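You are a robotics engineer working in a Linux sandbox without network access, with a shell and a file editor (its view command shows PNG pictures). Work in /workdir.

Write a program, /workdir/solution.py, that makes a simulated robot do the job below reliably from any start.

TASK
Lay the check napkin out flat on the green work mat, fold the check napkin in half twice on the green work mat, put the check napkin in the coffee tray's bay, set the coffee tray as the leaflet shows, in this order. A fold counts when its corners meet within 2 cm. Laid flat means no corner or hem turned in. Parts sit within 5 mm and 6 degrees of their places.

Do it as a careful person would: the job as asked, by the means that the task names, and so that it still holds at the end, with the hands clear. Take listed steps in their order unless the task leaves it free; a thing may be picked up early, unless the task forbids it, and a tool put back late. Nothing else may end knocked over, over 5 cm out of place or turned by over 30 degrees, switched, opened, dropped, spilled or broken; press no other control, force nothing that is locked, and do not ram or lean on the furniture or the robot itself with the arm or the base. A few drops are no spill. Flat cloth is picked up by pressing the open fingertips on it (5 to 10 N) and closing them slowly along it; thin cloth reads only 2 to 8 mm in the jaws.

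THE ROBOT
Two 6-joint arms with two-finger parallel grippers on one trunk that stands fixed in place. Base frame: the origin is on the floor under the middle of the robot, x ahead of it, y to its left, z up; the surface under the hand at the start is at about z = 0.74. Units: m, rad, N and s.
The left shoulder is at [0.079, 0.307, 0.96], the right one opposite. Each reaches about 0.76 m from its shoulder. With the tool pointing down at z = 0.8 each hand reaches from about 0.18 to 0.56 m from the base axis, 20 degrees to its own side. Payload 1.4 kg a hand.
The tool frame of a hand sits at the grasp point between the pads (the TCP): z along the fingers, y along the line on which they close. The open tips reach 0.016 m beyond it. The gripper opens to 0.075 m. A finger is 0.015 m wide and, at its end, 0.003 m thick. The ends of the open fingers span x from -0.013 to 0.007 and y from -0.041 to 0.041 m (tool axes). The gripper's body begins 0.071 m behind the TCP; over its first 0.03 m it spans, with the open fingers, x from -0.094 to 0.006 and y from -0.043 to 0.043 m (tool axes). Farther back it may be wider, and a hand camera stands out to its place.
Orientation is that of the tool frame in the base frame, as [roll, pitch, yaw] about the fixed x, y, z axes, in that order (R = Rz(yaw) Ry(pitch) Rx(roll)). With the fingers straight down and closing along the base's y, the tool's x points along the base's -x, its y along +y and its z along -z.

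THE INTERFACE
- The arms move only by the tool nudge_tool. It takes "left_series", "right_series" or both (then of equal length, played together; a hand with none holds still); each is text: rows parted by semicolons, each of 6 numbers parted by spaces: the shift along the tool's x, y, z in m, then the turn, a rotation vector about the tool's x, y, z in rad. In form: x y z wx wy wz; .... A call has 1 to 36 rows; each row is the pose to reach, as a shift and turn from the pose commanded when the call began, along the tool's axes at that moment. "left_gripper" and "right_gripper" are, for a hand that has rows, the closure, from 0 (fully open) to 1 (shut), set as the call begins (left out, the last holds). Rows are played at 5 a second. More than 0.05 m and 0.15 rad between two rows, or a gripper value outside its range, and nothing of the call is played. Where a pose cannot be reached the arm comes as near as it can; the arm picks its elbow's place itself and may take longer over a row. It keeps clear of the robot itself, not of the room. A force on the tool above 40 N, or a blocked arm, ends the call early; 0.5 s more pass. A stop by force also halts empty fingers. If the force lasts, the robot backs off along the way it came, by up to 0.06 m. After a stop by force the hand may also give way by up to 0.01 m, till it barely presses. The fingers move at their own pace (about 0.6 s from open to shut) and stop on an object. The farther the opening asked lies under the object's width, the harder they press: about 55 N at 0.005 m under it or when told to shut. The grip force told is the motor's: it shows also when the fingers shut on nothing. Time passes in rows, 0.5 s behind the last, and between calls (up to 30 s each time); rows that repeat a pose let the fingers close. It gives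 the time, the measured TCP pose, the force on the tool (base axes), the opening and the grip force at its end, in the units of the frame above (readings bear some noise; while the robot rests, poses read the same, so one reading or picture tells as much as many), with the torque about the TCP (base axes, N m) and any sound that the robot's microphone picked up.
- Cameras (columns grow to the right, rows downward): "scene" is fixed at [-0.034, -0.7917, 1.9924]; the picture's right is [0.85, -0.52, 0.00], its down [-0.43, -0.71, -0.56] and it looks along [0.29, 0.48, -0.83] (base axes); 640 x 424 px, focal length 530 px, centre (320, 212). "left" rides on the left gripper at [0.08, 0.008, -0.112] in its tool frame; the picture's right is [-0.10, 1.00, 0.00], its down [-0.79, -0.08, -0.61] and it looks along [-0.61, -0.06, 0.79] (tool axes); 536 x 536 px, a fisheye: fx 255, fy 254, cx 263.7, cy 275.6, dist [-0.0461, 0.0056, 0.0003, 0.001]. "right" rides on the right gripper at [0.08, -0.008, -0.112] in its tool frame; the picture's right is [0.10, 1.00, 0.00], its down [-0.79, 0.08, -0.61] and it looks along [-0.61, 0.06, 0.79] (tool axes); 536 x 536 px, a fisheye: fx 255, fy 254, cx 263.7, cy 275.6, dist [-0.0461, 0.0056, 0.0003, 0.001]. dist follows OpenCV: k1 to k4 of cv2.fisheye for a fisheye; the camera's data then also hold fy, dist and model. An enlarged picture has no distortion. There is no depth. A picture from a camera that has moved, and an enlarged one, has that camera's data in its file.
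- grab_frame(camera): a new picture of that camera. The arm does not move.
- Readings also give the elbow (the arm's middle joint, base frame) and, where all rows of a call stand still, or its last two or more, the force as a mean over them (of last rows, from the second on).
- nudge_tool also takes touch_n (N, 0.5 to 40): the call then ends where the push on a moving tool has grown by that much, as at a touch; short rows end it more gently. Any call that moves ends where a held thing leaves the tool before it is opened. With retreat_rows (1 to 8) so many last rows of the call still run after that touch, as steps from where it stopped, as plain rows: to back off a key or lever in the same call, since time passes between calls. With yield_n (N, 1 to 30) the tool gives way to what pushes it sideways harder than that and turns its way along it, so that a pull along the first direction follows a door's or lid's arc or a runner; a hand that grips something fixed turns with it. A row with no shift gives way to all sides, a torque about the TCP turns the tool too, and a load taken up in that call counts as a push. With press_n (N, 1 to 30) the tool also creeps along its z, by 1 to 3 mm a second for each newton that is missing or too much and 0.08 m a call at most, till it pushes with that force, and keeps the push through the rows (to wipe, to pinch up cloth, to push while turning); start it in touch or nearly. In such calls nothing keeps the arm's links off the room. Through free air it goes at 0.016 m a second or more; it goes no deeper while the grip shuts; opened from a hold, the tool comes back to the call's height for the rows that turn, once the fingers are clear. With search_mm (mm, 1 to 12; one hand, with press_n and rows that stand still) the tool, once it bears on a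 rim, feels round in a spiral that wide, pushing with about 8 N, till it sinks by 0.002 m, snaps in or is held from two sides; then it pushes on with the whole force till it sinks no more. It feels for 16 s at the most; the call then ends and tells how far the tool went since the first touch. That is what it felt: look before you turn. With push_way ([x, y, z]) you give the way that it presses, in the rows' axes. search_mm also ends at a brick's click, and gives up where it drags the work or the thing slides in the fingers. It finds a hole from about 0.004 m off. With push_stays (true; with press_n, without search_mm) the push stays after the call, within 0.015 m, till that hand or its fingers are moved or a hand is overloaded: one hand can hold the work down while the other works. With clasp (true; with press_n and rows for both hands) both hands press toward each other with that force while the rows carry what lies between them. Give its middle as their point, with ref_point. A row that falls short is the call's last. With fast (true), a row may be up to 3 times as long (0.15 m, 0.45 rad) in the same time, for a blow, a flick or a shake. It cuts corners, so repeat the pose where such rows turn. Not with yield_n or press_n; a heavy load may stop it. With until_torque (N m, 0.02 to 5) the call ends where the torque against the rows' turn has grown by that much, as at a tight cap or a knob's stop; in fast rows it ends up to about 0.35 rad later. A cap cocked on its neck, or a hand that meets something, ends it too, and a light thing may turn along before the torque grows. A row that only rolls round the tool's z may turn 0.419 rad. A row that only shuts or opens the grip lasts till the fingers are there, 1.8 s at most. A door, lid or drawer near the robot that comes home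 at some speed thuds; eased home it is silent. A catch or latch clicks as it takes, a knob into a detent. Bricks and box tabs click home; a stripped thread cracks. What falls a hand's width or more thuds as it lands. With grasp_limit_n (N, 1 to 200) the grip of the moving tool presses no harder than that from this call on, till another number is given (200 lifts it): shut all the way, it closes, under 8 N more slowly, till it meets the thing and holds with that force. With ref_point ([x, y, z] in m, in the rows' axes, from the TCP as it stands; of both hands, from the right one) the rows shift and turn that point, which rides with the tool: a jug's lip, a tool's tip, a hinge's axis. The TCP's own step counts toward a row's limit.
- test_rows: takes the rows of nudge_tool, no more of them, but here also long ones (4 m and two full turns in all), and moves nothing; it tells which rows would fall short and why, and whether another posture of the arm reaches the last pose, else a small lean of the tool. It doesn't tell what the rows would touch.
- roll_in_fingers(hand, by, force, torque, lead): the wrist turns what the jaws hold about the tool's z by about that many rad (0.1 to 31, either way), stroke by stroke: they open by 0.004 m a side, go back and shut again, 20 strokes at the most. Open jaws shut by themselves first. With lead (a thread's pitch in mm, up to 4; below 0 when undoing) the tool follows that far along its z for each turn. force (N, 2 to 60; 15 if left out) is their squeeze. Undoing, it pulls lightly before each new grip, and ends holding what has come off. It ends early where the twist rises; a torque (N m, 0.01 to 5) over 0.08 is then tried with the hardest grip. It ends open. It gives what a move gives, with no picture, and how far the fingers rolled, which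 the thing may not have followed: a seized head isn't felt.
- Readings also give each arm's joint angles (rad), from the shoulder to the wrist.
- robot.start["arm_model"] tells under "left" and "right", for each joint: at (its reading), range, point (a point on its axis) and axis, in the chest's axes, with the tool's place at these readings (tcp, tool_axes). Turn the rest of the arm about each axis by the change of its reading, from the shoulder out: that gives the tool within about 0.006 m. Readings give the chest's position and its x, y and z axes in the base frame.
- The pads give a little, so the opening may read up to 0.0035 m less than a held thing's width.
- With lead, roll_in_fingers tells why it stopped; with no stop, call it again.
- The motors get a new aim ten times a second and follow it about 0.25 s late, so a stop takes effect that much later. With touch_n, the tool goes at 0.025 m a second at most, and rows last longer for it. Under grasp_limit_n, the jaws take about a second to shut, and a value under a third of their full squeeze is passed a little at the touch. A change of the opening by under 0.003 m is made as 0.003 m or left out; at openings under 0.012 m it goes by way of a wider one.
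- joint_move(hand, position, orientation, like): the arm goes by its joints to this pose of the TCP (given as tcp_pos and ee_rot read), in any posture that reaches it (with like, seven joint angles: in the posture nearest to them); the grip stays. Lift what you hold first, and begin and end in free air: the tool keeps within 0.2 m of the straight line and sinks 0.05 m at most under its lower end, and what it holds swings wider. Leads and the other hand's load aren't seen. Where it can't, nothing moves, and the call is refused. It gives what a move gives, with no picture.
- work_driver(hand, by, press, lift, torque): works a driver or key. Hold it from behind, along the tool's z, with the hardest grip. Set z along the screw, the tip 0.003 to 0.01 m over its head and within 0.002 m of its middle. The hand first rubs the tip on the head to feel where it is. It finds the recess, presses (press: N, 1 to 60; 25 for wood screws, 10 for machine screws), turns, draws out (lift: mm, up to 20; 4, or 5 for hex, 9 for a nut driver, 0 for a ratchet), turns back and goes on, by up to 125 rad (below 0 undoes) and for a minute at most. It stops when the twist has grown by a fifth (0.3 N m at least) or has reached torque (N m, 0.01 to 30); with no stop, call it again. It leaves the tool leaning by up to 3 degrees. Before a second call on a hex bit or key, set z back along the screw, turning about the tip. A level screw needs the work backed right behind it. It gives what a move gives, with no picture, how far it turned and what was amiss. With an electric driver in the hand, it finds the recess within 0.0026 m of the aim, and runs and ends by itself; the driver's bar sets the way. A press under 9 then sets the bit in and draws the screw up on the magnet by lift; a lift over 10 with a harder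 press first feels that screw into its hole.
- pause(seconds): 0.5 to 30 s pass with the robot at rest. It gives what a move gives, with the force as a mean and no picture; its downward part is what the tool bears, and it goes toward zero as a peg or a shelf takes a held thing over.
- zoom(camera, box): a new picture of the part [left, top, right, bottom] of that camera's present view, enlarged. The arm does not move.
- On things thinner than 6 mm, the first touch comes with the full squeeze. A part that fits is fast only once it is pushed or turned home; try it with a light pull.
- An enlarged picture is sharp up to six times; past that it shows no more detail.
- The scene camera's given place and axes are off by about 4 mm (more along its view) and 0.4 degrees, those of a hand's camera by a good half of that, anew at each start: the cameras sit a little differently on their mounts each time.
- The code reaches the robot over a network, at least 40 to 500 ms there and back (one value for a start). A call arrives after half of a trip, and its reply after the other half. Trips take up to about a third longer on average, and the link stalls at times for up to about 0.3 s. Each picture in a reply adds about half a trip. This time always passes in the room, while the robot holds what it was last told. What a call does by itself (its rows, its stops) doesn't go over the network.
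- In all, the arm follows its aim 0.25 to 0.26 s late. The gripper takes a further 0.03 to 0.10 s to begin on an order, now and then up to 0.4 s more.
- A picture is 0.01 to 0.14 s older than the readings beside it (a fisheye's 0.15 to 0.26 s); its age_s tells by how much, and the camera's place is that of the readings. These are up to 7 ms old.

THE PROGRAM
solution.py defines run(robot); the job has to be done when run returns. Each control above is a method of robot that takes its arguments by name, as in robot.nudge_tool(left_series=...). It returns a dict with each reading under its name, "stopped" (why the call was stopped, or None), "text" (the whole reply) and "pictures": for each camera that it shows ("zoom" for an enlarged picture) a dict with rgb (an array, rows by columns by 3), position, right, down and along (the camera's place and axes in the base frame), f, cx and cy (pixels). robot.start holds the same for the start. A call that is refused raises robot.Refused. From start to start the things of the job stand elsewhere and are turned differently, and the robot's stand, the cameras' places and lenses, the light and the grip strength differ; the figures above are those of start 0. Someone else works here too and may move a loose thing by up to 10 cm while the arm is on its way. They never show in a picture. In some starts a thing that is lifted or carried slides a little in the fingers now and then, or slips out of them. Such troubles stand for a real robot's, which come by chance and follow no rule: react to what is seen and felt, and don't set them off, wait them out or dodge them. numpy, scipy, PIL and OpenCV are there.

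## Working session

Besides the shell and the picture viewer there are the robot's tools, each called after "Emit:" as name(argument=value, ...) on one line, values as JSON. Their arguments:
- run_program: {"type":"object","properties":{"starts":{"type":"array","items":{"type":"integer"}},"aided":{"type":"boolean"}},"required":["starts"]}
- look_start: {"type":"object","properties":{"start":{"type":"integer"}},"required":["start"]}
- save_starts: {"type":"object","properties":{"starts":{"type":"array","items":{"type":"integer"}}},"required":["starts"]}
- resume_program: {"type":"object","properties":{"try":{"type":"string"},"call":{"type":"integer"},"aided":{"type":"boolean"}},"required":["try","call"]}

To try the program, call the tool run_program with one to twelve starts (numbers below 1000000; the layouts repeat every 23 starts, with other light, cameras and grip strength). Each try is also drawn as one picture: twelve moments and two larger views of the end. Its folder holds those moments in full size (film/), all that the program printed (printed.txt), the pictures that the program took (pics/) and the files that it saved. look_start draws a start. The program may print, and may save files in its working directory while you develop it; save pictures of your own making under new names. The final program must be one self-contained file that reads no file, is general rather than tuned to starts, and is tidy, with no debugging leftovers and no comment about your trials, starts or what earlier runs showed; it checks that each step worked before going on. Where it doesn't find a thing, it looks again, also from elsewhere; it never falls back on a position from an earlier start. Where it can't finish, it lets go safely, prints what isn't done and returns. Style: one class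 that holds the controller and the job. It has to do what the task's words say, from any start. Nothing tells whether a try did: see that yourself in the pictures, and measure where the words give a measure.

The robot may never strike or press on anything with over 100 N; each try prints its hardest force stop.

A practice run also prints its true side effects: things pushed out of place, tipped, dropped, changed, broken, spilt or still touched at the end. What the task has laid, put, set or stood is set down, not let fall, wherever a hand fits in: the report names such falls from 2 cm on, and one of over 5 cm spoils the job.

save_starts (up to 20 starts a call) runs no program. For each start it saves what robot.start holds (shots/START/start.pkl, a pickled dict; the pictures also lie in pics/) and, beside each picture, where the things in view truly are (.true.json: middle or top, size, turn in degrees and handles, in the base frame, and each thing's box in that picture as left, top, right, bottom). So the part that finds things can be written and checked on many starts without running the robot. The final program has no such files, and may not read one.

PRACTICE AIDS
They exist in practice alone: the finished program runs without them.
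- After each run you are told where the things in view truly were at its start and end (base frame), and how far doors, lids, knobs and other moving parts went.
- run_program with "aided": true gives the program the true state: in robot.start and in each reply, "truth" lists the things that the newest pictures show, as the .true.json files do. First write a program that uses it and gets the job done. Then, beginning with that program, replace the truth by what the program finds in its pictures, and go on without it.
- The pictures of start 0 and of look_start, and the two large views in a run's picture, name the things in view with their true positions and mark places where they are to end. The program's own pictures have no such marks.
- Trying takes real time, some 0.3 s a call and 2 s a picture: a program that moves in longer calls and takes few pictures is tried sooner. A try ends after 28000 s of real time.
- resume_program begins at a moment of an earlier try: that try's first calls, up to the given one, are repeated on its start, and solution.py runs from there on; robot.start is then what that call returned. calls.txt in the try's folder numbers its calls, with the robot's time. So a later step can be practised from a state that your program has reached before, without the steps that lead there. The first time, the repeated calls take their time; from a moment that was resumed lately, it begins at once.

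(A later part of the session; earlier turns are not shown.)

```bash
cd /workdir; for s in 60 61 62 63 64; do echo "== $s"; grep -E '^QUAD|^L |^FAILED|^FOLD2|^END|^SLIP|^TROUBLE' runs/112_start$s/log.txt | grep -v -E '^L (out|gripped|smoothed)' | cut -c1-170; done
```

```text
== 60
QUAD area 0.214 short [50, 3, 0, 24] stray 27 sides [75, 155, 192, 345] skew 85 last None 0
L folds None open 0.2 y [117, 0, -106, -20] x [31, 0, -117, 38] z [3, 0, 1, 11] D [44, 121, 137, 158, 178, 268] top 75 hz 299 t 55.8
QUAD area 0.584 short [12, 4, 3, 6] stray 34 sides [103, 274, 312, 405] skew -110 last tips 0
L folds None open 0.57 y [145, 0, -295, -136] x [-193, 0, -137, -58] z [1, 1, 1, 3] D [148, 178, 241, 312, 325, 444] top 20 hz 299 t 95.8
QUAD area 1.021 short [6, 2, 4, 7] stray 6 sides [327, 330, 332, 332] skew -19 last hem 1
L folds 0 open 0.96 y [22, 0, -332, -310] x [-315, 0, -3, -325] z [1, 2, 1, 5] D [316, 323, 332, 332, 449, 472] top 9 hz 298 t 145.9
QUAD area 0.516 short [2, 5, 7, 1] stray 5 sides [162, 164, 335, 336] skew -3 last None 1
L folds 1 open 0.51 y [8, 0, -334, -325] x [-1, 0, -1, -4] z [1, 3, 1, 1] D [8, 9, 325, 333, 334, 342] top 10 hz 298 t 186.1
FOLD2 held [-78.5 -40.3] dragged [0.3 1.9] shift [ 0.4 -6. ] landing [ 0.4103 -0.2511]
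QUAD area 0.274 short [3, 2, 3, 4] stray 3 sides [163, 167, 174, 177] skew 6 last None 1
L folds 2 open 0.27 y [0, 0, 18, 27] x [2, 0, 4, 1] z [5, 1, 1, 0] D [4, 10, 18, 19, 27, 27] top 13 hz 302 t 258.9
L down open 0.25 y [1, 0, -7, -10] x [-1, 0, -19, -25] z [10, 7, 7, 6] D [3, 7, 20, 20, 27, 27] top 37 hz 18 t 278.3
L bay open 0.27 y [1, 0, -6, -10] x [-1, 0, -19, -25] z [11, 7, 7, 6] D [4, 7, 20, 20, 27, 27] top 22 hz 260 t 290.2
QUAD area 0.270 short [3, 1, 5, 3] stray 5 sides [165, 166, 172, 175] skew 6 last None 1
L bay at [11.  6.] 2
FAILED the lid has moved 
L end open 0.27 y [-1, 0, -19, -26] x [-1, 0, -6, -7] z [11, 7, 7, 6] D [4, 7, 19, 20, 26, 27] top 21 hz 230 t 713.5
== 61
QUAD area 0.222 short [94, 17, 2, 16] stray 31 sides [114, 117, 223, 390] skew 111 last None 0
L folds None open 0.23 y [112, 0, -121, -32] x [27, 0, -123, 38] z [1, 0, 1, 1] D [50, 115, 144, 173, 184, 277] top 68 hz 298 t 54.5
QUAD area 0.586 short [50, 2, 2, 11] stray 38 sides [120, 272, 279, 453] skew -65 last tips 0
L folds None open 0.57 y [171, 0, -280, -124] x [-178, 0, -137, -53] z [3, 1, 1, 3] D [135, 177, 247, 312, 320, 453] top 14 hz 300 t 94.1
QUAD area 1.013 short [6, 3, 9, 4] stray 8 sides [326, 326, 330, 330] skew -0 last hem 1
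L folds 0 open 0.95 y [11, 0, -322, -319] x [-310, 0, 18, -313] z [1, 1, 1, 1] D [310, 323, 330, 331, 447, 467] top 15 hz 300 t 146.4
SLIP
FAILED a pinch came up empty 
QUAD area 0.965 short [4, 2, 12, 8] stray 10 sides [299, 324, 329, 335] skew 0 last None 1
L folds None open 0.92 y [10, 0, -325, -322] x [-306, 0, 1, -300] z [1, 1, 1, 1] D [301, 306, 325, 332, 440, 454] top 20 hz 299 t 190.4
QUAD area 0.619 short [4, 2, 7, 2] stray 9 sides [186, 207, 324, 345] skew 4 last sides 0
L folds None open 0.59 y [-4, 0, -323, -331] x [-51, 0, 23, -65] z [1, 1, 1, 1] D [51, 88, 324, 327, 327, 337] top 15 hz 297 t 223.4
QUAD area 1.012 short [4, 2, 8, 6] stray 7 sides [321, 327, 329, 337] skew -6 last hem 1
L folds 0 open 0.96 y [40, 0, -326, -294] x [-314, 0, -17, -340] z [1, 4, 1, 1] D [317, 325, 326, 335, 449, 471] top 12 hz 300 t 273.7
QUAD area 0.506 short [2, 1, 3, 11] stray 6 sides [160, 163, 326, 340] skew -2 last None 1
L folds 1 open 0.5 y [9, 0, -327, -324] x [6, 0, 1, -1] z [3, 5, 1, 1] D [4, 11, 324, 327, 333, 336] top 15 hz 298 t 311.5
FOLD2 held [-74.7 -35.1] dragged [ 0.2 -2.1] shift [-0. -4.] landing [ 0.3799 -0.2106]
QUAD area 0.267 short [5, 5, 5, 3] stray 5 sides [166, 167, 170, 171] skew 12 last None 1
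L folds 2 open 0.27 y [-1, 0, -2, 2] x [1, 0, 1, -1] z [8, 7, 1, 1] D [2, 4, 6, 6, 7, 8] top 14 hz 301 t 389.9
L down open 0.23 y [0, 0, 3, -1] x [-3, 0, 0, -3] z [15, 14, 8, 7] D [3, 5, 7, 8, 8, 8] top 38 hz 16 t 410.2
L bay open 0.25 y [0, 0, 3, 0] x [-3, 0, 0, -3] z [15, 14, 8, 7] D [3, 4, 7, 8, 8, 8] top 21 hz 259 t 421.8
QUAD area 0.257 short [1, 5, 7, 5] stray 3 sides [159, 165, 166, 170] skew 2 last None 1
L bay at [-7. -1.] 2
FAILED the tumbler has moved 
L end open 0.25 y [-3, 0, 2, -2] x [-1, 0, -2, -2] z [14, 14, 8, 7] D [3, 4, 7, 7, 8, 8] top 19 hz 229 t 819.8
== 62
QUAD area 0.298 short [180, 1, 13, 27] stray 27 sides [130, 180, 330, 571] skew 242 last None 0
L folds None open 0.27 y [78, 0, -260, -89] x [2, 0, -17, 25] z [1, 1, 1, 18] D [78, 94, 169, 177, 261, 339] top 49 hz 338 t 72.8
FAILED the napkin has moved 
QUAD area 0.299 short [168, 6, 13, 22] stray 28 sides [126, 197, 304, 554] skew 221 last tips 0
L folds None open 0.27 y [78, 0, -260, -89] x [2, 0, -17, 25] z [1, 1, 1, 18] D [78, 94, 169, 177, 261, 339] top 49 hz 338 t 118.5
FAILED the napkin has moved 
QUAD area 0.300 short [232, 5, 2, 24] stray 27 sides [87, 104, 493, 622] skew 397 last tips 0
L folds None open 0.27 y [78, 0, -260, -89] x [2, 0, -17, 25] z [1, 1, 1, 18] D [78, 94, 169, 177, 261, 339] top 49 hz 337 t 158.9
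QUAD area 0.616 short [30, 27, 10, 8] stray 26 sides [191, 237, 303, 317] skew -45 last tips 0
L folds None open 0.59 y [46, 0, -301, -155] x [-198, 0, -77, -192] z [17, 1, 4, 12] D [186, 201, 204, 247, 311, 368] top 38 hz 300 t 202.7
QUAD area 1.000 short [1, 3, 2, 11] stray 11 sides [323, 323, 330, 331] skew -18 last hem 1
L folds None open 0.94 y [-8, 0, -329, -321] x [-318, 0, 8, -316] z [2, 2, 3, 2] D [313, 318, 324, 329, 450, 458] top 14 hz 298 t 252.7
QUAD area 0.969 short [13, 0, 3, 4] stray 13 sides [295, 326, 334, 335] skew 34 last turn 0
L folds None open 0.92 y [-325, 0, 3, -292] x [8, 0, 328, 329] z [1, 2, 3, 1] D [295, 323, 325, 328, 440, 458] top 29 hz 339 t 271.6
QUAD area 0.602 short [4, 2, 4, 2] stray 5 sides [189, 192, 324, 345] skew 16 last sides 0
L folds None open 0.58 y [-324, 0, 7, -322] x [-14, 0, 55, 56] z [14, 1, 2, 1] D [55, 71, 325, 327, 329, 338] top 14 hz 297 t 309.8
QUAD area 1.039 short [6, 1, 2, 4] stray 8 sides [329, 332, 332, 337] skew 5 last hem 1
L folds 0 open 0.98 y [-333, 0, 8, -324] x [5, 0, 325, 331] z [1, 1, 1, 4] D [325, 326, 332, 333, 463, 468] top 10 hz 300 t 360.5
QUAD area 1.044 short [6, 2, 2, 3] stray 7 sides [333, 334, 334, 334] skew -6 last hem 1
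L folds 0 open 0.98 y [-329, 0, 0, -333] x [5, 0, 333, 335] z [1, 1, 1, 4] D [329, 330, 333, 333, 465, 472] top 10 hz 338 t 377.4
QUAD area 0.520 short [9, 2, 6, 6] stray 14 sides [163, 170, 334, 334] skew -3 last None 1
L folds 1 open 0.5 y [-332, 0, -1, -334] x [3, 0, 3, 6] z [8, 1, 1, 10] D [3, 4, 331, 332, 333, 334] top 18 hz 297 t 419.3
FOLD2 held [-80.9 -37.4] dragged [ 2.3 -1.8] shift [-1.  -2.2] landing [ 0.3795 -0.2169]
QUAD area 0.273 short [3, 7, 1, 5] stray 4 sides [167, 168, 171, 173] skew -6 last None 1
L folds 2 open 0.26 y [14, 0, 0, 12] x [5, 0, 2, 7] z [1, 3, 1, 3] D [3, 3, 13, 14, 14, 15] top 14 hz 299 t 485.1
L down open 0.19 y [10, 0, 6, 6] x [-18, 0, 0, -13] z [9, 9, 7, 9] D [6, 6, 13, 14, 19, 21] top 40 hz 16 t 506.9
L bay open 0.21 y [9, 0, 6, 6] x [-17, 0, 0, -13] z [9, 9, 8, 9] D [5, 6, 13, 14, 17, 19] top 33 hz 263 t 518.7
QUAD area 0.232 short [26, 4, 13, 15] stray 18 sides [109, 180, 181, 189] skew 45 last None 1
L bay at [-5. -2.] None
QUAD area 0.276 short [52, 19, 18, 1] stray 18 sides [139, 193, 194, 284] skew -136 last None 1
L folds None open 0.26 y [-34, 0, -15, -142] x [120, 0, 119, 155] z [1, 1, 1, 4] D [19, 114, 120, 125, 132, 210] top 63 hz 299 t 543.4
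QUAD area 0.400 short [1, 9, 3, 14] stray 17 sides [155, 222, 226, 244] skew 79 last tips 0
L folds None open 0.38 y [25, 0, 146, 251] x [48, 0, -15, 159] z [11, 1, 2, 4] D [55, 137, 147, 203, 252, 297] top 39 hz 298 t 580.2
QUAD area 0.365 short [1000, 1000, 1000, 1000] stray 1000 sides [229, 292, 351, 741] skew 22 last tips 0
L folds None open 0.36 y [54, 0, 91, 325] x [128, 0, 174, 32] z [8, 2, 2, 2] D [59, 139, 196, 274, 288, 327] top 43 hz 301 t 616.7
QUAD area 0.369 short [1000, 1000, 1000, 1000] stray 1000 sides [23, 236, 338, 383] skew -88 last tips 0
L folds None open 0.36 y [60, 0, 95, 328] x [100, 0, 172, -9] z [12, 15, 2, 1] D [81, 117, 197, 290, 295, 328] top 43 hz 300 t 653.6
QUAD area 0.389 short [1000, 1000, 1000, 1000] stray 1000 sides [67, 210, 285, 397] skew -119 last tips 0
L folds None open 0.39 y [78, 0, 137, 329] x [100, 0, 183, -14] z [9, 9, 2, 2] D [102, 127, 229, 275, 276, 329] top 39 hz 295 t 691.5
FAILED the napkin doesn't come out neat 
L end open 0.35 y [15, 0, 11, 278] x [124, 0, 240, 156] z [25, 5, 7, 2] D [117, 126, 240, 266, 280, 319] top 35 hz 229 t 765.6
== 63
QUAD area 0.255 short [47, 4, 2, 17] stray 27 sides [133, 153, 163, 337] skew 32 last None 0
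L folds None open 0.24 y [122, 0, -104, -22] x [10, 0, -123, -1] z [1, 0, 1, 33] D [40, 122, 148, 150, 161, 262] top 55 hz 297 t 68.0
QUAD area 0.586 short [5, 9, 16, 9] stray 30 sides [115, 264, 338, 356] skew -89 last tips 0
L folds None open 0.57 y [150, 0, -287, -98] x [-179, 0, -149, -74] z [1, 1, 1, 5] D [123, 203, 234, 269, 323, 438] top 26 hz 300 t 124.8
QUAD area 1.000 short [4, 1, 22, 7] stray 21 sides [325, 326, 328, 331] skew -22 last hem 1
L folds None open 0.96 y [45, 0, -298, -279] x [-291, 0, 27, -299] z [4, 1, 2, 1] D [294, 299, 324, 327, 409, 468] top 16 hz 301 t 190.2
QUAD area 0.932 short [11, 2, 1, 23] stray 18 sides [274, 326, 333, 336] skew 32 last turn 0
L folds None open 0.9 y [-306, 0, -1, -271] x [-29, 0, 312, 298] z [4, 1, 2, 1] D [270, 307, 312, 329, 403, 458] top 34 hz 339 t 215.2
QUAD area 0.606 short [2, 4, 4, 1] stray 4 sides [188, 193, 332, 342] skew 10 last sides 0
L folds None open 0.58 y [-315, 0, 20, -312] x [7, 0, 74, 65] z [1, 5, 1, 1] D [58, 77, 315, 319, 332, 342] top 11 hz 298 t 264.0
QUAD area 1.025 short [6, 3, 3, 5] stray 4 sides [325, 330, 331, 336] skew 16 last hem 1
L folds 0 open 0.98 y [-329, 0, 21, -309] x [11, 0, 326, 339] z [3, 1, 1, 1] D [327, 329, 329, 330, 459, 471] top 8 hz 300 t 325.9
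QUAD area 1.015 short [4, 4, 1, 4] stray 4 sides [325, 329, 330, 330] skew -12 last hem 1
L folds 0 open 0.98 y [-324, 0, 10, -320] x [15, 0, 333, 344] z [3, 1, 1, 1] D [324, 329, 330, 333, 461, 470] top 6 hz 339 t 346.1
QUAD area 0.509 short [4, 6, 10, 7] stray 8 sides [152, 169, 333, 339] skew 17 last None 1
L folds 1 open 0.49 y [-329, 0, 12, -320] x [3, 0, -7, 6] z [1, 8, 4, 4] D [10, 14, 320, 329, 332, 341] top 19 hz 298 t 400.9
FOLD2 held [-72.8 -42.2] dragged [ 0.9 -2.2] shift [ 3.  -3.9] landing [ 0.3846 -0.2069]
QUAD area 0.365 short [4, 0, 14, 3] stray 21 sides [157, 174, 217, 284] skew 113 last None 1
L folds None open 0.35 y [-240, 0, -241, -234] x [-30, 0, -41, -26] z [2, 1, 4, 2] D [7, 11, 17, 235, 242, 244] top 24 hz 300 t 483.0
QUAD area 0.400 short [1, 5, 5, 16] stray 19 sides [147, 167, 240, 321] skew -125 last tips 0
L folds None open 0.36 y [-255, 0, -268, -276] x [102, 0, 122, 114] z [1, 1, 8, 1] D [13, 24, 25, 275, 295, 299] top 27 hz 300 t 537.1
QUAD area 0.742 short [40, 1, 4, 14] stray 35 sides [249, 273, 273, 333] skew -6 last hem 1
L folds None open 0.71 y [22, 0, -290, -275] x [-320, 0, -32, -214] z [1, 2, 2, 1] D [183, 292, 315, 321, 348, 425] top 20 hz 299 t 599.8
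QUAD area 0.757 short [4, 11, 16, 41] stray 30 sides [263, 275, 280, 328] skew 15 last turn 0
L folds None open 0.73 y [303, 0, 8, 200] x [14, 0, -299, -288] z [1, 1, 1, 1] D [192, 299, 303, 319, 351, 430] top 21 hz 301 t 619.6
QUAD area 1.015 short [1, 8, 8, 3] stray 4 sides [326, 327, 332, 333] skew 18 last hem 1
L folds 0 open 0.97 y [321, 0, -23, 304] x [10, 0, -312, -319] z [1, 0, 1, 1] D [313, 321, 327, 329, 441, 471] top 12 hz 301 t 683.9
QUAD area 0.994 short [2, 5, 3, 3] stray 4 sides [323, 323, 325, 327] skew -16 last hem 1
L folds 0 open 0.96 y [327, 0, -7, 315] x [-8, 0, -322, -337] z [1, 1, 1, 1] D [322, 322, 327, 329, 458, 461] top 12 hz 339 t 707.7
QUAD area 0.514 short [3, 2, 5, 10] stray 9 sides [162, 165, 326, 340] skew 3 last None 1
L folds 1 open 0.49 y [326, 0, -2, 328] x [8, 0, -1, -8] z [7, 1, 1, 9] D [2, 16, 326, 328, 328, 330] top 14 hz 299 t 769.7
FOLD2 held [-80. -34.] dragged [1.7 1.6] shift [ 3.5 -4. ] landing [ 0.3774 -0.2056]
QUAD area 0.266 short [2, 4, 3, 5] stray 4 sides [165, 168, 168, 171] skew 4 last None 1
L folds 2 open 0.26 y [-4, 0, 1, 5] x [-2, 0, -2, 0] z [6, 1, 1, 5] D [2, 6, 6, 7, 7, 9] top 15 hz 302 t 858.5
L down open 0.23 y [2, 0, 3, -5] x [3, 0, -1, -6] z [12, 8, 7, 11] D [3, 5, 6, 8, 10, 11] top 37 hz 16 t 884.6
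FAILED the napkin doesn't come out neat 
L end open 0.24 y [2, 0, 0, -9] x [1, 0, -2, 1] z [12, 8, 7, 11] D [2, 5, 6, 10, 10, 11] top 29 hz 230 t 933.1
== 64
QUAD area 0.215 short [52, 3, 1, 27] stray 27 sides [82, 148, 193, 350] skew 76 last None 0
L folds None open 0.2 y [117, 0, -106, -20] x [31, 0, -117, 38] z [3, 0, 1, 11] D [44, 121, 137, 158, 178, 268] top 75 hz 303 t 65.0
QUAD area 0.603 short [7, 5, 7, 8] stray 30 sides [114, 268, 328, 378] skew -98 last tips 0
L folds None open 0.57 y [159, 0, -284, -133] x [-192, 0, -131, -53] z [1, 0, 1, 3] D [143, 170, 249, 313, 323, 447] top 23 hz 301 t 112.6
QUAD area 1.031 short [6, 4, 8, 6] stray 5 sides [327, 333, 333, 334] skew -12 last hem 1
L folds 0 open 0.96 y [4, 0, -313, -326] x [-316, 0, 31, -295] z [5, 1, 1, 1] D [315, 316, 326, 331, 440, 470] top 9 hz 298 t 169.4
QUAD area 0.524 short [2, 2, 6, 2] stray 3 sides [164, 165, 333, 339] skew 5 last None 1
L folds 1 open 0.5 y [21, 0, -316, -312] x [9, 0, 4, -1] z [1, 2, 1, 1] D [6, 23, 312, 316, 333, 337] top 11 hz 297 t 226.3
FOLD2 held [-80.2 -37.8] dragged [1.5 0.3] shift [ 0.2 -4.6] landing [ 0.407  -0.2452]
QUAD area 0.269 short [2, 4, 6, 2] stray 3 sides [166, 168, 168, 171] skew 9 last None 1
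L folds 2 open 0.26 y [-2, 0, -6, -1] x [6, 0, 6, 1] z [14, 9, 1, 1] D [7, 8, 8, 12, 14, 14] top 14 hz 300 t 297.3
L down open 0.23 y [9, 0, 12, 9] x [-3, 0, 2, -1] z [20, 15, 8, 7] D [4, 11, 12, 13, 13, 14] top 39 hz 15 t 318.6
L bay open 0.26 y [9, 0, 13, 11] x [-3, 0, 2, -1] z [19, 14, 8, 7] D [4, 11, 12, 13, 13, 14] top 22 hz 262 t 331.4
QUAD area 0.255 short [3, 3, 4, 5] stray 2 sides [159, 161, 166, 169] skew 2 last None 1
L bay at [-1.  3.] 2
L end open 0.26 y [2, 0, 10, 6] x [-9, 0, -9, -9] z [19, 14, 8, 7] D [4, 10, 13, 13, 14, 15] top 21 hz 229 t 804.6
```

```bash
cd /workdir; for s in 65 66 67 68 69; do echo "== $s"; grep -E '^QUAD|^L |^FAILED|^FOLD2|^END|^SLIP|^TROUBLE' runs/112_start$s/log.txt | grep -v -E '^L (out|gripped|smoothed)' | cut -c1-170; done
```

```text
== 65
QUAD area 0.211 short [53, 2, 2, 25] stray 26 sides [66, 160, 198, 348] skew 93 last None 0
L folds None open 0.2 y [117, 0, -106, -20] x [31, 0, -117, 38] z [3, 0, 1, 11] D [44, 121, 137, 158, 178, 268] top 75 hz 299 t 76.2
QUAD area 0.590 short [12, 4, 6, 12] stray 24 sides [104, 278, 315, 405] skew -115 last tips 0
L folds None open 0.57 y [149, 0, -289, -122] x [-172, 0, -123, -51] z [1, 0, 1, 2] D [132, 182, 228, 297, 314, 441] top 20 hz 302 t 131.7
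QUAD area 1.004 short [8, 3, 6, 3] stray 10 sides [324, 326, 326, 334] skew -7 last hem 1
L folds 0 open 0.95 y [7, 0, -324, -320] x [-312, 0, 19, -302] z [4, 1, 1, 1] D [312, 321, 325, 327, 440, 468] top 11 hz 299 t 193.1
QUAD area 0.514 short [2, 3, 8, 1] stray 4 sides [161, 164, 333, 337] skew 4 last None 1
L folds 1 open 0.51 y [17, 0, -322, -314] x [8, 0, 9, 3] z [1, 1, 2, 1] D [10, 19, 314, 322, 331, 339] top 10 hz 297 t 245.9
FOLD2 held [-78.  -42.6] dragged [0.8 0.2] shift [ 2.9 -4.4] landing [ 0.3788 -0.2062]
QUAD area 0.258 short [1, 3, 7, 2] stray 4 sides [159, 166, 166, 169] skew 12 last None 1
L folds 2 open 0.26 y [5, 0, 2, 8] x [9, 0, 12, 5] z [8, 10, 1, 1] D [8, 9, 9, 10, 13, 15] top 17 hz 301 t 340.2
L down open 0.24 y [3, 0, 9, 4] x [-9, 0, -5, -8] z [14, 16, 7, 7] D [6, 7, 10, 10, 13, 14] top 38 hz 18 t 365.9
L bay open 0.26 y [3, 0, 9, 5] x [-8, 0, -5, -8] z [14, 16, 7, 7] D [5, 7, 9, 10, 13, 14] top 21 hz 262 t 379.7
QUAD area 0.254 short [1, 3, 11, 4] stray 3 sides [156, 160, 169, 170] skew 4 last None 1
L bay at [ 2. -7.] 2
L end open 0.26 y [-4, 0, 2, -4] x [-8, 0, -11, -9] z [14, 16, 7, 7] D [6, 7, 9, 10, 13, 14] top 21 hz 229 t 849.8
== 66
QUAD area 0.212 short [55, 5, 1, 19] stray 30 sides [79, 147, 197, 343] skew 89 last None 0
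L folds None open 0.2 y [117, 0, -106, -20] x [31, 0, -117, 38] z [3, 0, 1, 11] D [44, 121, 137, 158, 178, 268] top 75 hz 300 t 61.1
QUAD area 0.584 short [59, 0, 1, 6] stray 35 sides [129, 271, 276, 471] skew -41 last tips 0
L folds None open 0.57 y [152, 0, -296, -139] x [-197, 0, -139, -60] z [1, 1, 1, 2] D [151, 176, 249, 322, 327, 452] top 19 hz 303 t 105.7
QUAD area 1.032 short [3, 4, 4, 4] stray 5 sides [327, 329, 335, 335] skew -17 last hem 1
L folds 0 open 0.96 y [5, 0, -334, -325] x [-320, 0, 11, -320] z [2, 1, 1, 1] D [320, 330, 331, 334, 456, 474] top 8 hz 298 t 163.2
QUAD area 0.528 short [1, 5, 9, 2] stray 4 sides [165, 166, 332, 343] skew 4 last None 1
L folds 1 open 0.51 y [10, 0, -334, -324] x [-3, 0, -4, -5] z [2, 2, 1, 1] D [10, 10, 324, 334, 334, 344] top 11 hz 298 t 205.4
FOLD2 held [-79.3 -44.9] dragged [1.1 1.5] shift [-0.7  0. ] landing [ 0.3792 -0.2045]
QUAD area 0.276 short [5, 5, 4, 4] stray 4 sides [165, 169, 173, 175] skew 5 last None 1
L folds 2 open 0.27 y [5, 0, -2, 9] x [2, 0, -4, -6] z [6, 7, 1, 1] D [5, 7, 10, 10, 11, 12] top 12 hz 299 t 282.2
L down open 0.23 y [-3, 0, 0, -5] x [-5, 0, 4, -3] z [12, 12, 7, 7] D [6, 6, 6, 8, 9, 11] top 37 hz 16 t 306.4
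L bay open 0.26 y [-3, 0, 0, -5] x [-6, 0, 3, -4] z [12, 13, 7, 7] D [6, 7, 7, 9, 9, 11] top 18 hz 258 t 318.7
QUAD area 0.257 short [0, 4, 5, 6] stray 3 sides [160, 162, 167, 170] skew 6 last None 1
L bay at [-2. -5.] 2
FAILED the tumbler has moved 
L end open 0.26 y [-6, 0, 3, -5] x [-1, 0, 2, 1] z [12, 13, 7, 7] D [5, 6, 7, 8, 8, 11] top 17 hz 230 t 845.9
== 67
QUAD area 0.268 short [63, 3, 5, 19] stray 23 sides [126, 171, 180, 387] skew 50 last None 0
L folds None open 0.26 y [110, 0, -160, -43] x [18, 0, -121, 30] z [1, 0, 1, 2] D [52, 111, 153, 191, 201, 304] top 57 hz 299 t 61.4
QUAD area 0.568 short [4, 47, 4, 2] stray 29 sides [175, 270, 312, 370] skew -192 last tips 0
L folds None open 0.56 y [158, 0, -290, -117] x [-208, 0, -158, -59] z [1, 1, 1, 2] D [131, 199, 261, 313, 330, 451] top 20 hz 299 t 100.6
QUAD area 0.998 short [6, 5, 1, 8] stray 5 sides [324, 325, 326, 328] skew -9 last hem 1
L folds 0 open 0.96 y [-10, 0, -326, -339] x [-315, 0, 21, -303] z [6, 1, 1, 1] D [315, 324, 327, 329, 455, 461] top 11 hz 300 t 152.4
QUAD area 0.511 short [1, 4, 4, 3] stray 3 sides [161, 162, 330, 338] skew 7 last None 1
L folds 1 open 0.5 y [8, 0, -329, -324] x [-7, 0, -5, -8] z [7, 9, 1, 1] D [6, 11, 324, 329, 332, 337] top 11 hz 298 t 188.2
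FOLD2 held [-79.3 -41.9] dragged [1.9 0.1] shift [ 1. -4.] landing [ 0.3783 -0.207 ]
QUAD area 0.269 short [4, 9, 4, 4] stray 3 sides [164, 170, 170, 173] skew 1 last None 1
L folds 2 open 0.27 y [7, 0, 4, 9] x [-3, 0, -5, -8] z [10, 1, 1, 1] D [6, 6, 10, 10, 12, 12] top 11 hz 300 t 258.9
L down open 0.23 y [-7, 0, -4, -7] x [-4, 0, 2, -1] z [15, 8, 7, 7] D [4, 5, 7, 9, 10, 11] top 38 hz 16 t 281.2
L bay open 0.26 y [-7, 0, -4, -7] x [-4, 0, 1, -2] z [16, 8, 7, 7] D [4, 4, 7, 9, 11, 11] top 21 hz 261 t 294.1
QUAD area 0.254 short [1, 5, 12, 5] stray 3 sides [157, 162, 168, 170] skew 3 last None 1
L bay at [-6. -7.] 2
FAILED the tumbler has moved 
L end open 0.26 y [-7, 0, -2, -6] x [3, 0, 4, 3] z [17, 8, 7, 7] D [4, 5, 7, 10, 11, 12] top 19 hz 230 t 738.4
== 68
QUAD area 0.201 short [76, 8, 10, 18] stray 32 sides [94, 139, 202, 363] skew 115 last None 0
L folds None open 0.2 y [117, 0, -106, -20] x [31, 0, -117, 38] z [3, 0, 1, 11] D [44, 121, 137, 158, 178, 268] top 75 hz 299 t 53.0
QUAD area 0.577 short [12, 1, 1, 10] stray 31 sides [102, 274, 308, 411] skew -126 last tips 0
L folds None open 0.56 y [140, 0, -298, -131] x [-172, 0, -106, -44] z [1, 0, 1, 2] D [138, 178, 222, 300, 316, 443] top 20 hz 300 t 94.9
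QUAD area 1.006 short [6, 6, 4, 3] stray 9 sides [321, 324, 333, 333] skew -22 last hem 1
L folds 0 open 0.96 y [8, 0, -330, -314] x [-318, 0, 11, -315] z [1, 1, 1, 1] D [318, 322, 326, 330, 445, 472] top 8 hz 299 t 143.7
QUAD area 0.523 short [1, 4, 7, 3] stray 3 sides [164, 165, 335, 341] skew -4 last None 1
L folds 1 open 0.51 y [9, 0, -328, -319] x [-2, 0, 18, 13] z [1, 1, 1, 1] D [9, 10, 319, 328, 328, 338] top 11 hz 297 t 182.6
SLIP
FOLD2 held [-76.2 -41.9] dragged [ 2.8 -0.3] shift [-0.6 -1.7] landing [ 0.379 -0.196]
QUAD area 0.272 short [10, 2, 4, 7] stray 4 sides [166, 170, 172, 174] skew 9 last None 1
L folds 2 open 0.27 y [-2, 0, 10, 20] x [-1, 0, -4, -8] z [5, 5, 1, 1] D [2, 11, 11, 13, 22, 23] top 13 hz 301 t 251.1
L down open 0.24 y [0, 0, -8, -12] x [2, 0, -6, -14] z [11, 11, 7, 6] D [2, 9, 11, 12, 19, 21] top 41 hz 20 t 272.0
L bay open 0.26 y [0, 0, -8, -11] x [2, 0, -6, -14] z [12, 11, 7, 6] D [2, 9, 11, 12, 18, 20] top 22 hz 263 t 283.5
QUAD area 0.264 short [1, 4, 4, 5] stray 4 sides [161, 168, 168, 171] skew 6 last None 1
L bay at [7. 1.] 2
FAILED the pot doesn't go into its place 
L end open 0.26 y [1, 0, -10, -17] x [1, 0, 0, -4] z [12, 12, 7, 6] D [1, 8, 11, 12, 18, 20] top 22 hz 230 t 844.1
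== 69
QUAD area 0.216 short [47, 3, 1, 23] stray 28 sides [80, 153, 188, 343] skew 73 last None 0
L folds None open 0.2 y [117, 0, -106, -20] x [31, 0, -117, 38] z [3, 0, 1, 11] D [44, 121, 137, 158, 178, 268] top 75 hz 299 t 55.5
QUAD area 0.577 short [109, 0, 2, 8] stray 36 sides [179, 253, 281, 532] skew 21 last tips 0
L folds None open 0.55 y [169, 0, -273, -111] x [-171, 0, -131, -42] z [1, 1, 1, 1] D [119, 185, 240, 303, 308, 444] top 16 hz 301 t 99.1
QUAD area 1.021 short [6, 4, 22, 5] stray 14 sides [326, 331, 332, 335] skew -9 last hem 1
L folds None open 0.94 y [25, 0, -296, -299] x [-298, 0, 41, -285] z [7, 4, 1, 1] D [299, 299, 324, 326, 413, 467] top 11 hz 300 t 153.3
QUAD area 0.999 short [9, 3, 5, 20] stray 15 sides [310, 332, 333, 335] skew 25 last turn 0
L folds None open 0.94 y [-304, 0, 34, -275] x [-20, 0, 298, 304] z [7, 1, 1, 1] D [300, 305, 309, 325, 410, 464] top 21 hz 338 t 174.4
QUAD area 0.562 short [2, 7, 4, 5] stray 4 sides [173, 178, 336, 343] skew 5 last sides 0
L folds None open 0.54 y [-326, 0, 9, -322] x [0, 0, 30, 26] z [1, 2, 1, 1] D [26, 31, 323, 326, 331, 336] top 13 hz 297 t 211.8
QUAD area 1.036 short [5, 4, 3, 5] stray 4 sides [327, 331, 335, 338] skew 8 last hem 1
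L folds 0 open 0.96 y [-330, 0, 9, -323] x [4, 0, 324, 329] z [4, 1, 1, 1] D [324, 325, 330, 332, 461, 466] top 10 hz 298 t 270.2
QUAD area 1.034 short [1, 2, 4, 2] stray 4 sides [327, 330, 333, 336] skew -9 last hem 1
L folds 0 open 0.98 y [-329, 0, 2, -332] x [9, 0, 333, 340] z [4, 1, 1, 2] D [329, 331, 333, 334, 463, 475] top 9 hz 339 t 289.1
QUAD area 0.533 short [5, 7, 2, 11] stray 6 sides [165, 169, 340, 340] skew 2 last None 1
L folds 1 open 0.51 y [-329, 0, 10, -323] x [1, 0, -10, 5] z [1, 16, 5, 2] D [7, 18, 323, 329, 333, 339] top 17 hz 298 t 324.5
FOLD2 held [-77.4 -38.7] dragged [ 3.2 -1.5] shift [-0.3 -2.3] landing [ 0.3825 -0.2094]
QUAD area 0.275 short [4, 7, 1, 1] stray 4 sides [168, 169, 170, 173] skew 5 last None 1
L folds 2 open 0.27 y [-12, 0, -19, -8] x [-4, 0, -12, 0] z [1, 3, 5, 2] D [6, 8, 11, 13, 17, 23] top 18 hz 301 t 406.4
L down open 0.24 y [11, 0, 2, 9] x [6, 0, 20, 3] z [7, 9, 14, 9] D [4, 9, 13, 18, 19, 21] top 37 hz 18 t 428.8
L bay open 0.26 y [11, 0, 2, 9] x [6, 0, 19, 3] z [7, 9, 12, 9] D [4, 9, 13, 17, 18, 19] top 22 hz 261 t 441.0
QUAD area 0.268 short [2, 5, 12, 5] stray 4 sides [157, 162, 174, 181] skew 3 last None 1
L bay at [10.  6.] 2
L end open 0.26 y [11, 0, 19, 8] x [-7, 0, 7, -7] z [7, 9, 12, 9] D [4, 11, 13, 17, 18, 20] top 22 hz 230 t 842.4
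```

```bash
cd /workdir; for s in 60 61 62 63 64 65 66 67 68 69; do echo "== $s"; grep -E '^L (folds 1|out|smoothed|folds 2)|^FOLD2' runs/112_start$s/log.txt | cut -c1-130; done; cat t78.py | head -40
```

```text
== 60
L folds 1 open 0.51 y [8, 0, -334, -325] x [-1, 0, -1, -4] z [1, 3, 1, 1] D [8, 9, 325, 333, 334, 342] top 10 hz 298 t 186.1
FOLD2 held [-78.5 -40.3] dragged [0.3 1.9] shift [ 0.4 -6. ] landing [ 0.4103 -0.2511]
L out open 0.24 y [5, 0, -56, -48] x [7, 0, 16, 13] z [9, 17, 1, 1] D [9, 12, 52, 54, 60, 62] top 29 hz 73 t 227.2
L smoothed open 0.26 y [1, 0, 17, 25] x [1, 0, 6, 3] z [6, 1, 1, 0] D [5, 9, 17, 18, 25, 25] top 15 hz 59 t 237.8
L smoothed open 0.27 y [1, 0, 19, 27] x [2, 0, 4, 1] z [5, 1, 1, 0] D [5, 9, 19, 19, 26, 27] top 14 hz 60 t 245.6
L smoothed open 0.27 y [0, 0, 18, 27] x [2, 0, 4, 1] z [5, 1, 1, 0] D [4, 10, 18, 19, 27, 27] top 13 hz 60 t 253.4
L folds 2 open 0.27 y [0, 0, 18, 27] x [2, 0, 4, 1] z [5, 1, 1, 0] D [4, 10, 18, 19, 27, 27] top 13 hz 302 t 258.9
== 61
L folds 1 open 0.5 y [9, 0, -327, -324] x [6, 0, 1, -1] z [3, 5, 1, 1] D [4, 11, 324, 327, 333, 336] top 15 hz 298 t 311.5
FOLD2 held [-74.7 -35.1] dragged [ 0.2 -2.1] shift [-0. -4.] landing [ 0.3799 -0.2106]
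L out open 0.25 y [51, 0, -3, 1] x [-2, 0, 4, 2] z [19, 9, 2, 1] D [5, 8, 9, 52, 53, 57] top 28 hz 74 t 358.1
L smoothed open 0.26 y [-2, 0, -2, 2] x [0, 0, 1, 0] z [8, 7, 1, 1] D [2, 4, 6, 6, 7, 8] top 20 hz 60 t 368.8
L smoothed open 0.26 y [-1, 0, -2, 2] x [1, 0, 1, -1] z [8, 7, 1, 1] D [2, 4, 6, 6, 7, 8] top 17 hz 60 t 376.8
L smoothed open 0.27 y [-1, 0, -2, 2] x [1, 0, 1, -1] z [8, 7, 1, 1] D [2, 4, 6, 6, 7, 8] top 14 hz 60 t 384.4
L folds 2 open 0.27 y [-1, 0, -2, 2] x [1, 0, 1, -1] z [8, 7, 1, 1] D [2, 4, 6, 6, 7, 8] top 14 hz 301 t 389.9
== 62
L folds 1 open 0.5 y [-332, 0, -1, -334] x [3, 0, 3, 6] z [8, 1, 1, 10] D [3, 4, 331, 332, 333, 334] top 18 hz 297 t 419.3
FOLD2 held [-80.9 -37.4] dragged [ 2.3 -1.8] shift [-1.  -2.2] landing [ 0.3795 -0.2169]
L out open 0.25 y [-53, 0, -59, -54] x [10, 0, 9, 13] z [6, 25, 16, 8] D [4, 10, 12, 57, 58, 60] top 38 hz 72 t 454.1
L smoothed open 0.25 y [17, 0, 0, 14] x [7, 0, 3, 9] z [1, 3, 1, 3] D [4, 4, 15, 17, 17, 18] top 28 hz 59 t 464.6
L smoothed open 0.25 y [14, 0, -1, 12] x [4, 0, 2, 6] z [1, 3, 1, 3] D [3, 3, 13, 14, 15, 15] top 26 hz 58 t 472.2
L smoothed open 0.26 y [14, 0, 0, 12] x [5, 0, 2, 7] z [1, 3, 1, 3] D [3, 3, 13, 14, 14, 15] top 14 hz 60 t 479.8
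L folds 2 open 0.26 y [14, 0, 0, 12] x [5, 0, 2, 7] z [1, 3, 1, 3] D [3, 3, 13, 14, 14, 15] top 14 hz 299 t 485.1
== 63
L folds 1 open 0.49 y [-329, 0, 12, -320] x [3, 0, -7, 6] z [1, 8, 4, 4] D [10, 14, 320, 329, 332, 341] top 19 hz 298 t 400.9
FOLD2 held [-72.8 -42.2] dragged [ 0.9 -2.2] shift [ 3.  -3.9] landing [ 0.3846 -0.2069]
L out open 0.34 y [-248, 0, -248, -240] x [-24, 0, -36, -20] z [2, 1, 8, 3] D [9, 13, 19, 241, 249, 251] top 32 hz 72 t 446.9
L smoothed open 0.34 y [-250, 0, -251, -243] x [-24, 0, -36, -21] z [2, 1, 5, 2] D [8, 12, 17, 244, 251, 254] top 31 hz 60 t 458.7
L smoothed open 0.35 y [-240, 0, -241, -234] x [-30, 0, -39, -26] z [2, 1, 4, 2] D [7, 9, 15, 235, 242, 244] top 27 hz 59 t 467.7
L smoothed open 0.35 y [-240, 0, -241, -234] x [-30, 0, -41, -26] z [2, 1, 4, 2] D [7, 11, 17, 235, 242, 244] top 24 hz 60 t 476.9
L folds 1 open 0.49 y [326, 0, -2, 328] x [8, 0, -1, -8] z [7, 1, 1, 9] D [2, 16, 326, 328, 328, 330] top 14 hz 299 t 769.7
FOLD2 held [-80. -34.] dragged [1.7 1.6] shift [ 3.5 -4. ] landing [ 0.3774 -0.2056]
L out open 0.25 y [7, 0, -2, 93] x [-3, 0, -1, -52] z [21, 1, 1, 18] D [2, 21, 22, 99, 108, 109] top 23 hz 75 t 822.6
L smoothed open 0.26 y [-6, 0, 1, 4] x [-7, 0, -1, -5] z [8, 1, 1, 6] D [1, 7, 8, 10, 12, 12] top 19 hz 60 t 834.4
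L smoothed open 0.26 y [-4, 0, 1, 5] x [-1, 0, -2, 0] z [6, 1, 1, 5] D [2, 6, 6, 6, 7, 9] top 15 hz 61 t 843.5
L smoothed open 0.26 y [-4, 0, 1, 5] x [-2, 0, -2, 0] z [6, 1, 1, 5] D [2, 6, 6, 7, 7, 9] top 15 hz 60 t 852.5
L folds 2 open 0.26 y [-4, 0, 1, 5] x [-2, 0, -2, 0] z [6, 1, 1, 5] D [2, 6, 6, 7, 7, 9] top 15 hz 302 t 858.5
== 64
L folds 1 open 0.5 y [21, 0, -316, -312] x [9, 0, 4, -1] z [1, 2, 1, 1] D [6, 23, 312, 316, 333, 337] top 11 hz 297 t 226.3
FOLD2 held [-80.2 -37.8] dragged [1.5 0.3] shift [ 0.2 -4.6] landing [ 0.407  -0.2452]
L out open 0.25 y [50, 0, -10, -5] x [2, 0, 9, 5] z [17, 12, 1, 1] D [6, 13, 17, 50, 57, 62] top 29 hz 71 t 264.2
L smoothed open 0.26 y [-3, 0, -7, -3] x [6, 0, 7, 3] z [14, 9, 1, 1] D [6, 8, 9, 13, 13, 14] top 15 hz 60 t 275.1
L smoothed open 0.26 y [-2, 0, -6, -1] x [7, 0, 6, 2] z [14, 9, 1, 1] D [6, 8, 9, 12, 14, 14] top 14 hz 58 t 283.4
L smoothed open 0.26 y [-2, 0, -6, -1] x [6, 0, 6, 1] z [14, 9, 1, 1] D [7, 8, 8, 12, 14, 14] top 14 hz 60 t 291.6
L folds 2 open 0.26 y [-2, 0, -6, -1] x [6, 0, 6, 1] z [14, 9, 1, 1] D [7, 8, 8, 12, 14, 14] top 14 hz 300 t 297.3
== 65
L folds 1 open 0.51 y [17, 0, -322, -314] x [8, 0, 9, 3] z [1, 1, 2, 1] D [10, 19, 314, 322, 331, 339] top 10 hz 297 t 245.9
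FOLD2 held [-78.  -42.6] dragged [0.8 0.2] shift [ 2.9 -4.4] landing [ 0.3788 -0.2062]
L out open 0.26 y [14, 0, -45, -38] x [12, 0, 19, 13] z [16, 14, 2, 1] D [9, 19, 42, 50, 54, 61] top 38 hz 73 t 304.9
L smoothed open 0.26 y [4, 0, 2, 9] x [8, 0, 12, 6] z [8, 10, 1, 1] D [8, 9, 9, 9, 14, 15] top 20 hz 60 t 316.5
L smoothed open 0.26 y [5, 0, 1, 8] x [9, 0, 12, 6] z [8, 10, 1, 1] D [8, 9, 9, 10, 13, 15] top 19 hz 60 t 325.3
L smoothed open 0.26 y [5, 0, 2, 8] x [9, 0, 12, 5] z [8, 10, 1, 1] D [8, 9, 9, 10, 13, 15] top 17 hz 60 t 334.3
L folds 2 open 0.26 y [5, 0, 2, 8] x [9, 0, 12, 5] z [8, 10, 1, 1] D [8, 9, 9, 10, 13, 15] top 17 hz 301 t 340.2
== 66
L folds 1 open 0.51 y [10, 0, -334, -324] x [-3, 0, -4, -5] z [2, 2, 1, 1] D [10, 10, 324, 334, 334, 344] top 11 hz 298 t 205.4
FOLD2 held [-79.3 -44.9] dragged [1.1 1.5] shift [-0.7  0. ] landing [ 0.3792 -0.2045]
L out open 0.26 y [48, 0, -10, 1] x [-1, 0, 2, 1] z [17, 23, 1, 1] D [11, 22, 24, 48, 50, 60] top 27 hz 72 t 249.5
L smoothed open 0.26 y [3, 0, -4, 8] x [0, 0, -4, -5] z [8, 8, 1, 1] D [3, 9, 10, 11, 12, 12] top 15 hz 58 t 260.4
L smoothed open 0.26 y [5, 0, -4, 8] x [1, 0, -4, -6] z [7, 7, 1, 1] D [5, 8, 10, 12, 12, 12] top 12 hz 60 t 268.4
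L smoothed open 0.27 y [5, 0, -2, 9] x [2, 0, -4, -6] z [6, 7, 1, 1] D [5, 7, 10, 10, 11, 12] top 12 hz 61 t 276.7
L folds 2 open 0.27 y [5, 0, -2, 9] x [2, 0, -4, -6] z [6, 7, 1, 1] D [5, 7, 10, 10, 11, 12] top 12 hz 299 t 282.2
== 67
L folds 1 open 0.5 y [8, 0, -329, -324] x [-7, 0, -5, -8] z [7, 9, 1, 1] D [6, 11, 324, 329, 332, 337] top 11 hz 298 t 188.2
FOLD2 held [-79.3 -41.9] dragged [1.9 0.1] shift [ 1. -4.] landing [ 0.3783 -0.207 ]
L out open 0.26 y [8, 0, -67, -63] x [-9, 0, 5, 2] z [28, 29, 1, 1] D [5, 12, 69, 73, 77, 81] top 29 hz 74 t 225.8
L smoothed open 0.26 y [5, 0, 4, 10] x [-4, 0, -5, -8] z [9, 1, 1, 0] D [6, 7, 8, 10, 11, 13] top 16 hz 60 t 236.8
L smoothed open 0.26 y [6, 0, 3, 8] x [-3, 0, -6, -8] z [10, 1, 1, 1] D [5, 7, 10, 10, 11, 11] top 15 hz 60 t 245.0
L smoothed open 0.27 y [7, 0, 4, 9] x [-3, 0, -5, -8] z [10, 1, 1, 1] D [6, 6, 10, 10, 12, 12] top 11 hz 60 t 253.4
L folds 2 open 0.27 y [7, 0, 4, 9] x [-3, 0, -5, -8] z [10, 1, 1, 1] D [6, 6, 10, 10, 12, 12] top 11 hz 300 t 258.9
== 68
L folds 1 open 0.51 y [9, 0, -328, -319] x [-2, 0, 18, 13] z [1, 1, 1, 1] D [9, 10, 319, 328, 328, 338] top 11 hz 297 t 182.6
FOLD2 held [-76.2 -41.9] dragged [ 2.8 -0.3] shift [-0.6 -1.7] landing [ 0.379 -0.196]
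L out open 0.25 y [45, 0, 7, 17] x [-6, 0, 0, -4] z [25, 15, 1, 1] D [11, 16, 22, 37, 45, 46] top 26 hz 73 t 220.0
L smoothed open 0.26 y [-1, 0, 11, 21] x [-1, 0, -3, -7] z [7, 6, 1, 1] D [2, 11, 12, 14, 23, 24] top 16 hz 61 t 230.2
L smoothed open 0.26 y [-2, 0, 10, 20] x [-1, 0, -4, -8] z [6, 5, 1, 1] D [2, 11, 11, 13, 22, 24] top 19 hz 61 t 237.9
L smoothed open 0.27 y [-2, 0, 10, 20] x [-1, 0, -4, -8] z [5, 5, 1, 1] D [2, 11, 11, 13, 22, 23] top 13 hz 62 t 245.5
L folds 2 open 0.27 y [-2, 0, 10, 20] x [-1, 0, -4, -8] z [5, 5, 1, 1] D [2, 11, 11, 13, 22, 23] top 13 hz 301 t 251.1
== 69
L folds 1 open 0.51 y [-329, 0, 10, -323] x [1, 0, -10, 5] z [1, 16, 5, 2] D [7, 18, 323, 329, 333, 339] top 17 hz 298 t 324.5
FOLD2 held [-77.4 -38.7] dragged [ 3.2 -1.5] shift [-0.3 -2.3] landing [ 0.3825 -0.2094]
L out open 0.25 y [-23, 0, -22, -18] x [-1, 0, -9, 3] z [1, 3, 16, 5] D [8, 17, 17, 18, 23, 27] top 26 hz 73 t 374.4
L smoothed open 0.26 y [-13, 0, -19, -9] x [-3, 0, -12, 1] z [1, 3, 7, 2] D [6, 9, 12, 13, 17, 23] top 27 hz 60 t 385.1
L smoothed open 0.27 y [-13, 0, -19, -9] x [-4, 0, -12, 0] z [1, 3, 5, 2] D [6, 9, 11, 14, 16, 23] top 22 hz 60 t 393.0
L smoothed open 0.27 y [-12, 0, -19, -8] x [-4, 0, -12, 0] z [1, 3, 5, 2] D [6, 8, 11, 13, 17, 23] top 18 hz 60 t 401.0
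L folds 2 open 0.27 y [-12, 0, -19, -8] x [-4, 0, -12, 0] z [1, 3, 5, 2] D [6, 8, 11, 13, 17, 23] top 18 hz 301 t 406.4
# flat -> strip -> quarter chains: truth vs outline
from lib import *
import sys
def nap(v):
    t=thing(v['truth'],'check napkin'); return (A(t['own_corners']),t['lies_open'],A(t['centre'])) if t else (None,0,None)
rows=[]
for d in sorted(x for a in sys.argv[1:] for x in glob.glob(f'runs/{a}*')):
    vs=[v for v in (pickle.load(open(f,'rb'))|{'f':f} for f in sorted(glob.glob(d+'/view*.pkl'))) if v['by']=='find_napkin' and v['truth']]
    for a,b,c in zip(vs,vs[1:],vs[2:]+[None]):
        (F,fo,_),(S,so,sc)=nap(a),nap(b)
        if not(fo>.9 and .46<so<.54): continue
        o=np.argsort(S[:,1]); r=o[:2][np.argsort(F[o[:2],0])]; l=o[2:][np.argsort(-F[o[2:],0])]  # Br Tr Tl Bl
        if length(S[r[0]]-S[r[1]])>.03: continue
        mm=lambda x:(1000*A(x)).round().astype(int).tolist()
        v=loadview(b['f']); n=read_napkin(v,sc[:2],limits(v)); q,sh,st=quadrangle(n); k=(q@way(45)).argmax(); q=np.roll(q,-k,0); sh=np.roll(sh,-k)
        out=f"{d[5:8]}_{d[-2:]} skew {mm(length(F[r[0]]-F[l[0]])-length(F[r[1]]-F[l[1]])):3d} T-B: L {mm((S[l[0]]-S[l[1]])[:2])} R {mm((S[r[1]]-S[r[0]])[:2])} sh {mm(sh[[0,3]])} L,N,R,F {mm(length(q-np.roll(q,-1,0)))}"
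        if c and .2<nap(c)[1]<.29:
            Q,_,qc=nap(c); v=loadview(c['f']); n=read_napkin(v,qc[:2],limits(v)); q,sh,st=quadrangle(n); k=(q@way(45)).argmax(); q=np.roll(q,-k,0); sh=np.roll(sh,-k)
            R=Q[np.r_[r,l]]-Q[r].mean(0)
            out+=f"\n      D {mm(length(Q[:,None]-Q).max())} x {mm(R[:,0])} y {mm(R[:,1])} z {mm(Q[np.r_[r,l],2]-TABLE)} land {mm(R[2:].mean(0)[:2])} | sh FL,NL,NR,C {mm(sh)} L,N,R,F {mm(length(q-np.roll(q,-1,0)))}"
        print(out)
```

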